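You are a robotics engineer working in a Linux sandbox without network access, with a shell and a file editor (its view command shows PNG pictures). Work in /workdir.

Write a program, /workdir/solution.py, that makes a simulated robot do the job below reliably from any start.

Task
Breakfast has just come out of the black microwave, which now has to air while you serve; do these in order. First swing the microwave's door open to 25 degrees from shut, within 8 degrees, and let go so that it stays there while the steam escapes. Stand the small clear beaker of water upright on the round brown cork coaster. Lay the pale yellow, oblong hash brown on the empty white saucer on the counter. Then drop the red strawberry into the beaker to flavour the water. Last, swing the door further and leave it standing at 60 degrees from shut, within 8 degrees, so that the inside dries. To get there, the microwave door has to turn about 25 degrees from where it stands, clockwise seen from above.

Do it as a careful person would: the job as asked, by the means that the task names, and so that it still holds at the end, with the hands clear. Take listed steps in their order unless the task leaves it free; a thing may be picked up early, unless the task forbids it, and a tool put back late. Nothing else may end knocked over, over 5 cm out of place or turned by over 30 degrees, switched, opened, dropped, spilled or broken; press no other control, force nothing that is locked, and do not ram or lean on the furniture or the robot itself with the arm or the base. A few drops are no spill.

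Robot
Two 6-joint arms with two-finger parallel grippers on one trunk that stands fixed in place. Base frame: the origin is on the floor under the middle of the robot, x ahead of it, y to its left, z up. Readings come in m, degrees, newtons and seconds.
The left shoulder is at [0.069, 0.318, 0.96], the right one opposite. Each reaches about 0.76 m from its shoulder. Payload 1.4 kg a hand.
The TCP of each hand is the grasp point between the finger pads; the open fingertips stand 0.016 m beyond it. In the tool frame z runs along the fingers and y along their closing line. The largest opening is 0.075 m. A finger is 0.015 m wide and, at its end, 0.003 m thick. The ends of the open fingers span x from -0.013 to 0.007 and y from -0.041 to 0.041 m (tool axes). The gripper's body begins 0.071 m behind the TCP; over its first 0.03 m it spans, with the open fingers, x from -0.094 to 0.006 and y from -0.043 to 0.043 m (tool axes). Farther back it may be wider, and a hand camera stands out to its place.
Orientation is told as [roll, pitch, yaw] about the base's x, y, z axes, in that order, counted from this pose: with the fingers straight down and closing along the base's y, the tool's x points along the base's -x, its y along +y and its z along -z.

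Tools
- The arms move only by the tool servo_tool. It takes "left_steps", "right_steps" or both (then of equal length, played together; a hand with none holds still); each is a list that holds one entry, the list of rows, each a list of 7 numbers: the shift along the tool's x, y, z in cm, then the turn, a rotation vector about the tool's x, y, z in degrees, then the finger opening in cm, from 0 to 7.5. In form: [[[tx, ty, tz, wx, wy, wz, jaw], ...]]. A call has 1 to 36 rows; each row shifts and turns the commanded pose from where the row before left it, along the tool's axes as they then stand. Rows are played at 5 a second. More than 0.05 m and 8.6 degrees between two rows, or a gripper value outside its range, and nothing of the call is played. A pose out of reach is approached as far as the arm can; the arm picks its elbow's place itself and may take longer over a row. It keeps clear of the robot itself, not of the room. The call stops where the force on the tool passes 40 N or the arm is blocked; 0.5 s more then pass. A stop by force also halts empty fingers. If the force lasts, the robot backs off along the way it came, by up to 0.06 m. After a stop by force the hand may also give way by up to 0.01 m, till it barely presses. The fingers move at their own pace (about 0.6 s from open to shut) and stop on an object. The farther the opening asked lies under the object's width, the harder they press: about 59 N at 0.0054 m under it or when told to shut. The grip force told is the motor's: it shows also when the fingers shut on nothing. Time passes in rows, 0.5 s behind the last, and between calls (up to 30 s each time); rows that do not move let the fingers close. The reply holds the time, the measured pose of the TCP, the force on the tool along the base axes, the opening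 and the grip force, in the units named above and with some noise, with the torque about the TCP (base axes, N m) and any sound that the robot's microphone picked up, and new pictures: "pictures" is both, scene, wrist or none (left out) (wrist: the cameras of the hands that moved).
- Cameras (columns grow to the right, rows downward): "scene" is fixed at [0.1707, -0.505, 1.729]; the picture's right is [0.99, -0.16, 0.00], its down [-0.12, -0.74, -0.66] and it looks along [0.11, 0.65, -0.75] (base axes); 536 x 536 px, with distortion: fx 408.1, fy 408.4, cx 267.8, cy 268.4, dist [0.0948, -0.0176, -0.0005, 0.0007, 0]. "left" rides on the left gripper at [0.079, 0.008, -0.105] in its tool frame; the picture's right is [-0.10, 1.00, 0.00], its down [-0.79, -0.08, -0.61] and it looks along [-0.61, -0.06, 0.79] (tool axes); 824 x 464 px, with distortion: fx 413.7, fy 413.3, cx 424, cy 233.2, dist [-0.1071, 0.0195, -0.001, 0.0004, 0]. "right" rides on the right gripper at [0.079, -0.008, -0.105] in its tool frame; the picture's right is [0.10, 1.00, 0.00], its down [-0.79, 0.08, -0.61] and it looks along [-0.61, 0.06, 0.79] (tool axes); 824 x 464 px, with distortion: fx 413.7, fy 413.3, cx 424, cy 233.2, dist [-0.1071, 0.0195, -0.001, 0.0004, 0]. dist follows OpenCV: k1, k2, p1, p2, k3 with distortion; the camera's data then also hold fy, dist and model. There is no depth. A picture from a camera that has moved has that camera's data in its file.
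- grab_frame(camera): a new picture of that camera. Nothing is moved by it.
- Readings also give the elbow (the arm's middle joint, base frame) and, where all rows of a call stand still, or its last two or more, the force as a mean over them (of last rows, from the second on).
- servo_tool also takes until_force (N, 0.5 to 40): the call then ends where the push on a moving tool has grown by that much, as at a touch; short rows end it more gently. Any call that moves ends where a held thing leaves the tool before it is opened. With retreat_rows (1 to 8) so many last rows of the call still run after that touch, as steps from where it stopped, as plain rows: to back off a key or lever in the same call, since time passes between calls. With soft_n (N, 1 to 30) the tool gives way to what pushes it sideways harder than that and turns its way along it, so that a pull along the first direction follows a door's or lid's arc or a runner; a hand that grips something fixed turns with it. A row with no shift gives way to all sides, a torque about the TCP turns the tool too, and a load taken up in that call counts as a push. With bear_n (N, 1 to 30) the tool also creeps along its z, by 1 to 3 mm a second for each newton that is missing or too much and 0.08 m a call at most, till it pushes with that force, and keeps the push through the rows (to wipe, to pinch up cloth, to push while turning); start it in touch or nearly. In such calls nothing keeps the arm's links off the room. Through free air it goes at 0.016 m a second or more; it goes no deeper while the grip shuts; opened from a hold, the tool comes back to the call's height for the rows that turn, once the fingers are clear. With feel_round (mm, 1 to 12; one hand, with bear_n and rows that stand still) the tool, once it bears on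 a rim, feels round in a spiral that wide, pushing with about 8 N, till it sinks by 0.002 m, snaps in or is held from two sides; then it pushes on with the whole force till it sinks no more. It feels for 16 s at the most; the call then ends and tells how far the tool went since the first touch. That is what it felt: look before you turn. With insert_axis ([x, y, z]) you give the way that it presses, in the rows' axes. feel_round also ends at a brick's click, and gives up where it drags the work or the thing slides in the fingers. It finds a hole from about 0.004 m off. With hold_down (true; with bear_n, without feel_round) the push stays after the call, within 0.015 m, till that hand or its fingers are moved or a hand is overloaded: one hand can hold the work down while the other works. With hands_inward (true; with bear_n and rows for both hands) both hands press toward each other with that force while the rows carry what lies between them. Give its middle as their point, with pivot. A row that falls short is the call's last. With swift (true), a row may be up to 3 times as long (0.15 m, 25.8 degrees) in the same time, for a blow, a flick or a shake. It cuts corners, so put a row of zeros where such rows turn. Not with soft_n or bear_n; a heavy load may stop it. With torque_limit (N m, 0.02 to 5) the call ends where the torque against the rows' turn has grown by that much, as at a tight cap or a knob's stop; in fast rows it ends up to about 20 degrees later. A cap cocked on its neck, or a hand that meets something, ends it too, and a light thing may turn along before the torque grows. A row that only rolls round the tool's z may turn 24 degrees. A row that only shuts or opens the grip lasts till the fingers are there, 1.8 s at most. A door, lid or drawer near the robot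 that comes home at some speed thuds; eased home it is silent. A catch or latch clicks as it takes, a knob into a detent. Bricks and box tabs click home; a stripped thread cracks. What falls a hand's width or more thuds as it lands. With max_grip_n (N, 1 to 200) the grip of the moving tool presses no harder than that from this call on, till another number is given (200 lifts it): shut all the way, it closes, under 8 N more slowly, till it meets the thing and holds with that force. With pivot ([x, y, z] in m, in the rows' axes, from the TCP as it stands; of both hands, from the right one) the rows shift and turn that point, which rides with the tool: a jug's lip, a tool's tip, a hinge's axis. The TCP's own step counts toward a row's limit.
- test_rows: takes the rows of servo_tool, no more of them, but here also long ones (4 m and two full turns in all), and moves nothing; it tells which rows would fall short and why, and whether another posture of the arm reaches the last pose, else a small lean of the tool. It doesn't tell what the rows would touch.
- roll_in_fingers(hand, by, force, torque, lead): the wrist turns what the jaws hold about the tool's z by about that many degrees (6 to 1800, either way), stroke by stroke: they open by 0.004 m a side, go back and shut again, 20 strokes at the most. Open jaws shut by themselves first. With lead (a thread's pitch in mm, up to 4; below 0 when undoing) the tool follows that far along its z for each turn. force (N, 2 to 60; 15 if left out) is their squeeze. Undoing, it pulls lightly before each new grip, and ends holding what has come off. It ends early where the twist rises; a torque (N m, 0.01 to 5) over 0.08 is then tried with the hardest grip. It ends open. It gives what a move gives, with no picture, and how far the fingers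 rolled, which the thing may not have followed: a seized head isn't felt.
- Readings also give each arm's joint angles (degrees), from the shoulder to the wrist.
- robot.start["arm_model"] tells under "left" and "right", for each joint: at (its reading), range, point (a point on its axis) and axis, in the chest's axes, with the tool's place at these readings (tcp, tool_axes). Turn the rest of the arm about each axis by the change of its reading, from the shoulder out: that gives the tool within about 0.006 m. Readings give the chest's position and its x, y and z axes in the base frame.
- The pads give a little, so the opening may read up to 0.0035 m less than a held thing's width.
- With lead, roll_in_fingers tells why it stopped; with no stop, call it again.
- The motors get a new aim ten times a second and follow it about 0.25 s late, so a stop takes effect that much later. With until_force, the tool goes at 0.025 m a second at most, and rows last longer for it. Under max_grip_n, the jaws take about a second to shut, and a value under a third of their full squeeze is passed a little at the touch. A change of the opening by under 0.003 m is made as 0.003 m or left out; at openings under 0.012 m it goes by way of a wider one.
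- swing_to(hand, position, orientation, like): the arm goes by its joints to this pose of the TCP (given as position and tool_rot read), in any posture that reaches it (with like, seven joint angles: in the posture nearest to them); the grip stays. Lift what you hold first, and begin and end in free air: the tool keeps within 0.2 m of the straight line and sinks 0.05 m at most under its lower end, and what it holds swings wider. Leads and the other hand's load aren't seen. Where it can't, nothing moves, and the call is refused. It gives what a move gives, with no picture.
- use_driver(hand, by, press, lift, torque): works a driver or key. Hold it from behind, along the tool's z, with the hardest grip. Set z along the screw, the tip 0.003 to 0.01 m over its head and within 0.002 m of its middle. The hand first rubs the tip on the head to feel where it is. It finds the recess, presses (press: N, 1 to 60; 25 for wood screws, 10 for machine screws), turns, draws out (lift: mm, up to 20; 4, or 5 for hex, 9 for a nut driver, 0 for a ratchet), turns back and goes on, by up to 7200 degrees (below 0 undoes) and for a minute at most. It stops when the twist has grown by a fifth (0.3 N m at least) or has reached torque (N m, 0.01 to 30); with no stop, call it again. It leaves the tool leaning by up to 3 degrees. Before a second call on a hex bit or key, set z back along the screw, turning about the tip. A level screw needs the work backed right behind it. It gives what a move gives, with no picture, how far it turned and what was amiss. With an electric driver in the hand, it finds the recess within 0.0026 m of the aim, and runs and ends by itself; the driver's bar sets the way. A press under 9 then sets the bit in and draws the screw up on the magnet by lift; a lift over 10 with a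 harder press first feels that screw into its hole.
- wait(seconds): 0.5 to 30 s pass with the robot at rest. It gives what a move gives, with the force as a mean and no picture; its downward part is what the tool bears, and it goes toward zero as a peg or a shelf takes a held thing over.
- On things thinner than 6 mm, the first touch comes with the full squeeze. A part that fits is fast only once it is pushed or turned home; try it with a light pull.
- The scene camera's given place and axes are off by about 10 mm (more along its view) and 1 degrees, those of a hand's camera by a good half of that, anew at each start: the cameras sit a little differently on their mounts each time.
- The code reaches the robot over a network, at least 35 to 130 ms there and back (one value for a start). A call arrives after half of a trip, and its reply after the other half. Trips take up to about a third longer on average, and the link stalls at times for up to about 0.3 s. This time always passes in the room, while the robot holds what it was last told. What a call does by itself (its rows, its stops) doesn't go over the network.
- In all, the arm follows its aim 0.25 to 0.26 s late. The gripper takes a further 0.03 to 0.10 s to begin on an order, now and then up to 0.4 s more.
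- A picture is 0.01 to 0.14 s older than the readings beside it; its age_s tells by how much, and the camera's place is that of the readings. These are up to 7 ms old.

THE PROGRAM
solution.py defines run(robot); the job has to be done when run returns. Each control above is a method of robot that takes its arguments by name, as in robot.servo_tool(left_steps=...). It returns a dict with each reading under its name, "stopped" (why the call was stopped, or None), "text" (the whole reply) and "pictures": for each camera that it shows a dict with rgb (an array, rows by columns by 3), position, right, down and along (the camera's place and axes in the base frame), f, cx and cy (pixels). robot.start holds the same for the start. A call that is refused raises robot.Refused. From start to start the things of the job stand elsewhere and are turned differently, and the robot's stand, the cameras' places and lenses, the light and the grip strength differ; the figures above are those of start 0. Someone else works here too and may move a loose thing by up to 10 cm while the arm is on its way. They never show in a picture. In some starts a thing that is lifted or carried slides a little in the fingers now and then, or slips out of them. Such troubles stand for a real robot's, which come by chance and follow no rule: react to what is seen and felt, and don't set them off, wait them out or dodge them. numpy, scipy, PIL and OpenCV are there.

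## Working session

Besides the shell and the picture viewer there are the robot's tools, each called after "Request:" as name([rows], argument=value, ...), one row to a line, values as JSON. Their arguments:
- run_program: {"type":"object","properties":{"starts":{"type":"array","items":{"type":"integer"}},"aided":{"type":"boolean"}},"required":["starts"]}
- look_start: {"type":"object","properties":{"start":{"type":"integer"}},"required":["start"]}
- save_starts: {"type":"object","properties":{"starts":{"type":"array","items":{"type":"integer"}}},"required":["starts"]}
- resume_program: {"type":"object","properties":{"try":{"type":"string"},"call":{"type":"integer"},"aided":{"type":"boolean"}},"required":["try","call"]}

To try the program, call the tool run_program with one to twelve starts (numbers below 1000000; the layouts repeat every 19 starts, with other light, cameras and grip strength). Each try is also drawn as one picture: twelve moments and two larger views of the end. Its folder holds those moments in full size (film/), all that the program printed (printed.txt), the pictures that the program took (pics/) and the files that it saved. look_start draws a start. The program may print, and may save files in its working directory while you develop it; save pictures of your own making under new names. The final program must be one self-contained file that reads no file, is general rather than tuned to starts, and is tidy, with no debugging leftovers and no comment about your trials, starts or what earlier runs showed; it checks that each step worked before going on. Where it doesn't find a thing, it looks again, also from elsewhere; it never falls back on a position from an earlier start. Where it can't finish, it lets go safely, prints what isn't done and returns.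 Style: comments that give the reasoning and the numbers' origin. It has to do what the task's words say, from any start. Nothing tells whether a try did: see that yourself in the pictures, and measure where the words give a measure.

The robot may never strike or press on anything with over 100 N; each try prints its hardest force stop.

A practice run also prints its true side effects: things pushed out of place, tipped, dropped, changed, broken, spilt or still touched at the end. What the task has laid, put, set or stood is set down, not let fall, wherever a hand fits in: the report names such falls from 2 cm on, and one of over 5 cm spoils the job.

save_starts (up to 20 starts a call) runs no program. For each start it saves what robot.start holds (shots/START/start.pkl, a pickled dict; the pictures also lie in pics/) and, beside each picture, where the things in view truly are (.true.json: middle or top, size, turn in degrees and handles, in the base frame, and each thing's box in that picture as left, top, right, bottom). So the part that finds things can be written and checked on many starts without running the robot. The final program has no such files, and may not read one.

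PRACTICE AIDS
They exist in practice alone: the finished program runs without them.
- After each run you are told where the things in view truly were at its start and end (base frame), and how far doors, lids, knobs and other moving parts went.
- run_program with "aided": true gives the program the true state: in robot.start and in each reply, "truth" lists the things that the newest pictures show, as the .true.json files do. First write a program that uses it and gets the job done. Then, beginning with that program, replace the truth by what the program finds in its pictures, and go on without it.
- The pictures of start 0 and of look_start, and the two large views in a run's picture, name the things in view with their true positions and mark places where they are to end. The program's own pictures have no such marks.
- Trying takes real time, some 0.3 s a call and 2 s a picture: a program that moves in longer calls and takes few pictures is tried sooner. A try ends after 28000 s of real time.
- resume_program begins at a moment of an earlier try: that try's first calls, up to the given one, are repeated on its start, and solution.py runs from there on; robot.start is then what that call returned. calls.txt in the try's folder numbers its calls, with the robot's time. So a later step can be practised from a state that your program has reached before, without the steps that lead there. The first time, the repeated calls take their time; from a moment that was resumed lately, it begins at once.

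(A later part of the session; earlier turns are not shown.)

```bash
cd /workdir && cat src/b_vision.py
```

```text
# ------------------------------------------------------------------------------- things
# Each thing is a convex body, given as points about the middle of its foot, with a rule
# that tells its colour from the counter's. Sizes are measured on the things themselves.
# The rules get three pictures, all as logarithms relative to the counter in the same
# picture, which removes light and colour cast: brightness, red/green and blue/green.

def ring(radius, height, count=48):
    angle = np.linspace(0, 2 * np.pi, count, endpoint=False) + np.pi / count
    return np.stack([radius * np.cos(angle), radius * np.sin(angle), height + 0 * angle], axis=-1)


def rounded_oblong(length, width, corner, height):
    points = ring(corner, height, 32)
    return points + np.sign(points) * [length / 2 - corner, width / 2 - corner, 0]


def berry_shape():
    """A cone on its side, tip toward -x, a little flattened; x = 0 is its widest part."""
    slices = [(-0.0265, 0.003, 0.008), (-0.0225, 0.0072, 0.009), (-0.013, 0.0122, 0.0115),
              (-0.003, 0.016, 0.014), (0.003, 0.0168, 0.0148), (0.009, 0.0145, 0.016),
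              (0.0135, 0.008, 0.017)]  # x, radius, height of the middle
    return np.concatenate([ring(radius, 0, 20)[:, [2, 0, 1]] * [1, 1, 0.87] + [x, 0, height]
                           for x, radius, height in slices])


def block(low, high):
    return np.stack(grid(*zip(low, high)), axis=-1)


def ramp(value, zero, one):
    return np.clip((value - zero) / (one - zero), 0, 1)


def cork_colour(light, red, blue):
    return ramp(red, 0.0, 0.36) * ramp(red, 0.9, 0.7)  # cork is at 0.36, the berry above 1


def potato_colour(light, red, blue):
    return ramp(blue, 0.0, -0.27) * ramp(red, 0.28, 0.18)  # yellow lacks blue, but isn't red


def berry_colour(light, red, blue):
    return np.maximum(ramp(red, 0.2, 1.0) * ramp(blue, -0.5, -0.3), ramp(red, -0.12, -0.35))


def pale_colour(light, red, blue):
    """China, glass and water are about 0.1 bluer than the beige counter, and not dark."""
    bright = ramp(cv2.erode(light, np.ones((3, 3))), -1.1, -0.7)
    return (np.clip((blue - 0.7 * red) / 0.1, -0.8, 1.8) + 0.8) * bright - 0.8


def steel_colour(light, red, blue):
    return ramp(light, -1.5, -0.4)


def black_colour(light, red, blue):
    return ramp(light, -0.5, -1.7)


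class Shape:
    """rough is how far (m) the outline in a picture may lie off the model's."""

    def __init__(self, name, points, colour, rough, headings=(0,)):
        self.name, self.points, self.colour, self.rough = name, points, colour, rough
        self.headings = headings  # to be tried in a search; just one for a round thing
        self.height = points[:, 2].max()
        self.radius = norm(points[:, :2]).max()


BEAKER = Shape("beaker", np.concatenate([ring(0.0222, 0), ring(0.030, 0.080)]),
               pale_colour, 0.0009)
COASTER = Shape("coaster", np.concatenate([ring(0.0455, 0), ring(0.0466, 0.0055)]),
                cork_colour, 0.0003)
SAUCER = Shape("saucer", np.concatenate([ring(0.030, 0), ring(0.0625, 0.0242)]),
               pale_colour, 0.0005)
HASH_BROWN = Shape("hash brown",
                   np.concatenate([rounded_oblong(0.0805, 0.0555, 0.018, z) for z in (0.003, 0.013)]
                                  + [rounded_oblong(0.075, 0.050, 0.015, z) for z in (0, 0.016)]),
                   potato_colour, 0.0006, range(0, 180, 45))
STRAWBERRY = Shape("strawberry", berry_shape(), berry_colour, 0.001, range(0, 360, 60))
LOOSE_THINGS = (COASTER, SAUCER, HASH_BROWN, STRAWBERRY, BEAKER)

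# The microwave in axes of its own: the origin on the counter under the hinge, x into the
# oven, y to the left. The door and its handle turn about z, negatively when it opens.
HANDLE_AT = np.array([-0.038, -0.357, 0.0])
HANDLE_RADIUS, HANDLE_FOOT, HANDLE_TOP = 0.007, 0.065, 0.247
DOOR_BOX = ([0.0, -0.385, 0.015], [0.028, 0.0, 0.297])
OVEN_BOX = ([0.0, -0.493, 0.015], [0.34, 0.0, 0.297])
HANDLE = Shape("handle", np.concatenate([ring(HANDLE_RADIUS, z, 16) + HANDLE_AT
                                         for z in (HANDLE_FOOT, HANDLE_TOP)]), steel_colour, 0.0012)
DOOR = Shape("door", block(*DOOR_BOX), black_colour, 0.002)
OVEN = Shape("microwave", block(*OVEN_BOX), black_colour, 0.003)

COUNTER_HEIGHT = 0.85  # a first guess only: the filter measures it
# The part of the counter that the hands can work on (x from, x to, y from, y to).
WORKTOP = (0.24, 0.64, -0.33, 0.52)


# ------------------------------------------------------------------------------- vision

# The outer corner of a fingertip, the top of the dark wedge in a picture: x and z are the
# given ends of the fingers, y is from the finger's inner face (half its end's thickness).
FINGERTIP = np.array([0.007, 0.0015, 0.016])
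# The finger as its camera sees it, in two convex pieces (tool axes, y from the inner face),
# triangulated from pictures at different openings; and the rail behind the fingers.
FINGER_PIECES = (
    np.array([[0.007, 0, 0.016], [0.007, 0.003, 0.016], [-0.006, 0, 0.016], [-0.006, 0.003, 0.016],
              [0.007, 0.009, -0.013], [0.007, 0, -0.013], [-0.027, 0, -0.013]]),
    np.array([[0.007, 0.009, -0.013], [0.007, 0, -0.013], [-0.027, 0, -0.013], [-0.05, 0, -0.045],
              [0.007, 0.025, -0.05], [0.007, 0.025, -0.07], [0.007, 0, -0.07], [-0.06, 0, -0.07],
              [-0.03, 0.024, -0.05]]))
RAIL = block([-0.03, -0.045, -0.09], [0.007, 0.045, -0.061])


class View:
    """One picture of a hand camera. camera is its estimated true (position, axes)."""

    def __init__(self, picture, gap):
        self.picture, self.gap = picture, gap
        self.rgb = np.asarray(picture["rgb"], np.float32)
        self.size = np.array(self.rgb.shape[1::-1])
        self.camera = None
        self.free = None  # 1 where the hand is not in the way
        self.channels = None
        self.scores = {}

    def project(self, points, camera=None):
        position, axes = camera or self.camera
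        local = (points - position) @ axes
        x, y = np.moveaxis(local[..., :2] / np.maximum(local[..., 2:], 0.005), -1, 0)
        k1, k2, p1, p2, _ = self.picture["dist"]
        r2 = np.minimum(x * x + y * y, 2.0)  # the lens's polynomial holds inside the picture only
        radial = 1 + k1 * r2 + k2 * r2 * r2
        x, y = (x * radial + 2 * p1 * x * y + p2 * (r2 + 2 * np.minimum(x * x, 2.0)),
                y * radial + 2 * p2 * x * y + p1 * (r2 + 2 * np.minimum(y * y, 2.0)))
        pixels = np.stack([self.picture["f"] * x + self.picture["cx"],
                           self.picture["fy"] * y + self.picture["cy"]], axis=-1)
        return np.clip(pixels, -5000, 5000)

    def depth(self, points):
        return (points - self.camera[0]) @ self.camera[1][:, 2]

    @staticmethod
    def sample(image, pixels):
        """The image's values at the pixels, 0 outside of it."""
        flat = pixels.reshape(-1, pixels.shape[-2], 2).astype(np.float32)
        return cv2.remap(image, flat, None, cv2.INTER_LINEAR).reshape(pixels.shape[:-1])

    def cover(self, points, camera=None):
        """Mask of the convex hull of the points."""
        mask = np.zeros(self.rgb.shape[:2], np.uint8)
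        corners = cv2.convexHull(self.project(points, camera).astype(np.float32))
        return cv2.fillConvexPoly(mask, np.round(corners).astype(np.int32), 1)

    def mask_hand(self, mount):
        hand = self.cover(RAIL, mount)
        for piece in FINGER_PIECES:
            for side in (-1, 1):
                hand |= self.cover((piece + [0, self.gap / 2, 0]) * [1, side, 1], mount)
        self.free = 1 - cv2.dilate(hand, np.ones((7, 7))).astype(np.float32)

    def take_colours(self, counter_points, earlier):
        """Sets the channels relative to the counter, and returns the counter's colour."""
        logs = np.log(cv2.GaussianBlur(self.rgb, (0, 0), 1.1) + 8)  # 8: keeps dark grain quiet
        pixels = self.project(counter_points[self.depth(counter_points) > 0.03])
        reference = earlier
        if len(pixels):
            columns, rows = pixels[self.sample(self.free, pixels) > 0.99].astype(int).T
            seen = logs[rows, columns]
            seen = seen[seen[:, 1] > np.log(70)]  # leave out the black things
            if len(seen) > 60:
                reference = np.median(seen, axis=0)
        red, green, blue = np.moveaxis(logs - reference, -1, 0).astype(np.float32)
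        self.channels = (np.ascontiguousarray(green), red - green, blue - green)
        return reference

    def score(self, shape):
        if shape.colour not in self.scores:
            self.scores[shape.colour] = shape.colour(*self.channels).astype(np.float32)
        return self.scores[shape.colour]

    def fingertips(self, mount):
        """Pixels of the two open fingers' tips, or None if they don't stand out."""
        grey = cv2.GaussianBlur(self.rgb.max(axis=2), (0, 0), 0.8)
        dark_or_not = np.log(np.clip(grey, 50, 110))
        down, right = np.mgrid[-10:31, -30:31]
        tips = []
        for side in (-1, 1):
            # A wedge with a steep inner and a slanted outer edge, and a brighter band around it.
            out = side * right
            wedge = (down >= 1) & (out > -2 - 0.25 * down) & (out < 2 + 0.6 * down)
            band = (((down <= -2) & (abs(right) < 12))
                    | ((down >= 0) & (abs(out + 10.5 + 0.4 * down) < 3.5))
                    | ((down >= 0) & (abs(out - 12 - 0.9 * down) < 4)))
            kernel = (band / band.sum() - wedge / wedge.sum()).astype(np.float32)
            match = cv2.filter2D(dark_or_not, -1, kernel, anchor=(30, 10))
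            # The mount is off by 5 mm (15 px) on average; search four times as far.
            expected = self.project((FINGERTIP + [0, self.gap / 2, 0]) * [1, side, 1], mount)
            left, top = expected.astype(int) - 65
            _, best, _, (u, v) = cv2.minMaxLoc(match[top:top + 130, left:left + 130])
            if best < 0.55:  # a black tip before the bright counter gives 0.7 to 0.8
                return None
            u, v = u + left, v + top
            patch = grey[v - 12:v + 14, u - 14:u + 15]
            edge = (np.percentile(patch, 8) + np.median(patch[:6, 6:-6])) / 2
            fine = cv2.resize(patch, None, fx=8, fy=8, interpolation=cv2.INTER_CUBIC) < edge
            labels = ndimage.label(fine)[0]
            rows, columns = np.nonzero(labels == labels[8 * 20, 8 * (14 + side)])
            column = columns[rows < rows.min() + 20].mean()
            tips.append([u - 14.5 + (column + 0.5) / 8, v - 12.5 + (rows.min() + 0.5) / 8])
        return np.array(tips)


class Sighting:
    """A shape fitted to its outline in one view, starting from the pose (position, axes).

    spread says how far it may be shifted and turned (rad) from there, along and about the
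    base axes or those of frame. hidden masks the pixels that other things cover.
    """
    SAMPLES = 64

    def __init__(self, view, shape, position, axes, spread, hidden=0, frame=np.eye(3), reach=12):
        self.view, self.shape = view, shape
        self.position, self.axes = position, axes
        self.free = view.free * (1 - hidden)
        self.visible = self.support = self.filled = 0.0
        self.local = np.zeros((0, 3))
        middle = shape.points.mean(axis=0)
        if view.depth(position + axes @ middle) < 0.04:
            return
        change = np.zeros(6)

        def pose(change):
            step = change * spread
            turned = turn(frame @ step[3:]) @ axes
            return position + frame @ step[:3] + (axes - turned) @ middle, turned

        def misfit(change):
            return np.concatenate([self.residuals(*pose(change)) / self.tolerance, change])

        for search in (reach, reach * 2 // 3, 5, 4):
            if not self.find_edges(search):
                return
            change = least_squares(misfit, change, loss="cauchy", max_nfev=12).x
            self.position, self.axes = pose(change)
        good = abs(self.residuals(self.position, self.axes)) < 2 * self.tolerance
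        self.local, self.edges, self.normals = self.local[good], self.edges[good], self.normals[good]
        self.support = good.sum() / (self.visible * self.SAMPLES)
        inside = view.cover(shape.points @ self.axes.T + self.position) * self.free
        self.filled = (view.score(shape) * inside).sum() / max(inside.sum(), 1)

    def residuals(self, position, axes, camera=None):
        """Pixels from the model's outline to the edges found, along the outline's normals."""
        pixels = self.view.project(self.local @ axes.T + position, camera)
        return dot(pixels - self.edges, self.normals)

    def outline(self):
        """Evenly spaced points of the outline: model points, pixels and outward normals."""
        view, points = self.view, self.shape.points
        corners = view.project(points @ self.axes.T + self.position)
        hull = cv2.convexHull(corners.astype(np.float32), returnPoints=False).ravel()
        hull = np.append(hull, hull[0])
        sides = np.diff(corners[hull], axis=0)
        along = np.append(0, np.cumsum(norm(sides) + 1e-9))
        at = (np.arange(self.SAMPLES) + 0.5) / self.SAMPLES * along[-1]
        side = np.searchsorted(along, at) - 1
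        share = ((at - along[side]) / np.diff(along)[side])[:, None]
        local = points[hull[side]] * (1 - share) + points[hull[side + 1]] * share
        pixels = view.project(local @ self.axes.T + self.position)
        normals = sides[side][:, ::-1] * [1, -1] / (norm(sides[side])[:, None] + 1e-9)
        return local, pixels, normals * np.sign(dot(normals, pixels - pixels.mean(axis=0)).sum())

    def find_edges(self, search):
        """Looks across the outline, search pixels either way, for the drop in the colour score."""
        view = self.view
        local, pixels, normals = self.outline()
        steps = np.arange(-search - 4, search + 4.1, 0.5)
        tangents = normals[:, ::-1] * [1, -1]
        lines = pixels[:, None] + steps[:, None] * normals[:, None]
        # Five lines side by side average the grain away.
        profile = np.mean([view.sample(view.score(self.shape), lines + k * tangents[:, None])
                           for k in (-3, -1.5, 0, 1.5, 3)], axis=0)
        weights = np.array([1, 2, 3, 4, 4, 3, 2, 1]) / 20
        windows = np.lib.stride_tricks.sliding_window_view
        drop = windows(profile, 17, axis=1) @ np.concatenate([weights, [0], -weights])
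        clear = windows(view.sample(self.free, lines), 17, axis=1).min(axis=-1) > 0.99
        steps = steps[8:-8]
        peak = clear[:, :-2] & clear[:, 2:] & (drop[:, 1:-1] >= np.maximum(drop[:, :-2], drop[:, 2:]))
        # Of several edges the nearer one counts for more.
        merit = np.minimum(drop[:, 1:-1], 0.8) * peak * np.exp(-0.5 * (steps[1:-1] / search) ** 2)
        row, best = np.arange(self.SAMPLES), merit.argmax(axis=1) + 1
        before, top, after = drop[row, best - 1], drop[row, best], drop[row, best + 1]
        offset = steps[best] + 0.25 * (before - after) / np.minimum(before - 2 * top + after, -1e-6)
        seen = clear[:, 2 * search]
        found = seen & (merit.max(axis=1) > 0) & (top > 0.25)
        self.visible = seen.mean()
        self.local, self.normals = local[found], normals[found]
        self.edges = (pixels + offset[:, None] * normals)[found]
        depth = np.median(view.depth(local @ self.axes.T + self.position))
        self.tolerance = 0.5 + self.shape.rough * view.picture["f"] / max(depth, 0.04)  # pixels
        return found.sum() >= 6

    def convincing(self, visible, support):
        return self.visible >= visible and self.support >= support and self.filled > 0.3

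    @property
    def heading(self):
        return np.degrees(np.arctan2(self.axes[1, 0], self.axes[0, 0]))


def likely_places(view, shape, level):
    """Up to three places on the worktop where a patch has the shape's colour and size."""
    step = 0.003
    x, y = np.arange(WORKTOP[0] - 0.1, WORKTOP[1] + 0.1, step), \
        np.arange(WORKTOP[2] - 0.1, WORKTOP[3] + 0.1, step)
    height = level + shape.height * (1 if shape is SAUCER else 0.5)
    plane = np.stack(grid(x, y, [height]), axis=-1).reshape(len(x), len(y), 3)
    pixels = view.project(plane)
    free = view.sample(view.free, pixels) * (view.depth(plane) > 0.04)
    score = view.sample(view.score(shape), pixels) * free
    away = norm(np.moveaxis(np.mgrid[-30:31, -30:31], 0, -1)) * step

    def mean_over(region):
        kernel = (region / region.sum()).astype(np.float32)
        share = cv2.filter2D(free.astype(np.float32), -1, kernel)
        return cv2.filter2D(score.astype(np.float32), -1, kernel) / np.maximum(share, 0.3), share

    inner, share = mean_over(away < 0.8 * min(shape.radius, abs(shape.points[:, 1]).max()))
    outer, _ = mean_over((away > shape.radius + 0.006) & (away < shape.radius + 0.02))
    contrast = (inner - np.maximum(outer, -0.3)) * ramp(share, 0.3, 0.8) * (inner > 0.25)
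    on_top = ((plane[..., 0] > WORKTOP[0]) & (plane[..., 0] < WORKTOP[1])
              & (plane[..., 1] > WORKTOP[2]) & (plane[..., 1] < WORKTOP[3]))
    peaks = on_top & (contrast > 0.25) & (contrast == ndimage.maximum_filter(contrast, 15))
    return plane[peaks][np.argsort(-contrast[peaks])[:3]] * [1, 1, 0] + level * UP


def likely_handle(view, places):
    """Index of the place (foot on the counter) that best shows a bright upright bar on black."""
    sideways = np.cross(UP, places - view.camera[0])
    sideways = 2.2 * HANDLE_RADIUS * sideways / norm(sideways)[:, None]
    along = np.linspace(HANDLE_FOOT + 0.004, HANDLE_TOP - 0.004, 14)
    heights = np.concatenate([along, [HANDLE_FOOT - 0.01, HANDLE_TOP + 0.01]])
    bar = places[:, None] + heights[:, None] * UP
    score = view.score(HANDLE)
    middle, left, right = (view.sample(score, view.project(bar + k * sideways[:, None]))
                           for k in (0, 1, -1))
    ridge = (middle - np.maximum(left, right)) * view.sample(view.free, view.project(bar))
    ridge *= view.depth(bar) > 0.04
    # The bar must be there all along its length, and must stop at its ends.
    merit = np.clip(ridge[:, :-2], 0, 0.5).mean(axis=1) - 0.2 * np.clip(ridge[:, -2:], 0, 0.5).sum(axis=1)
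    return merit.argmax()
```

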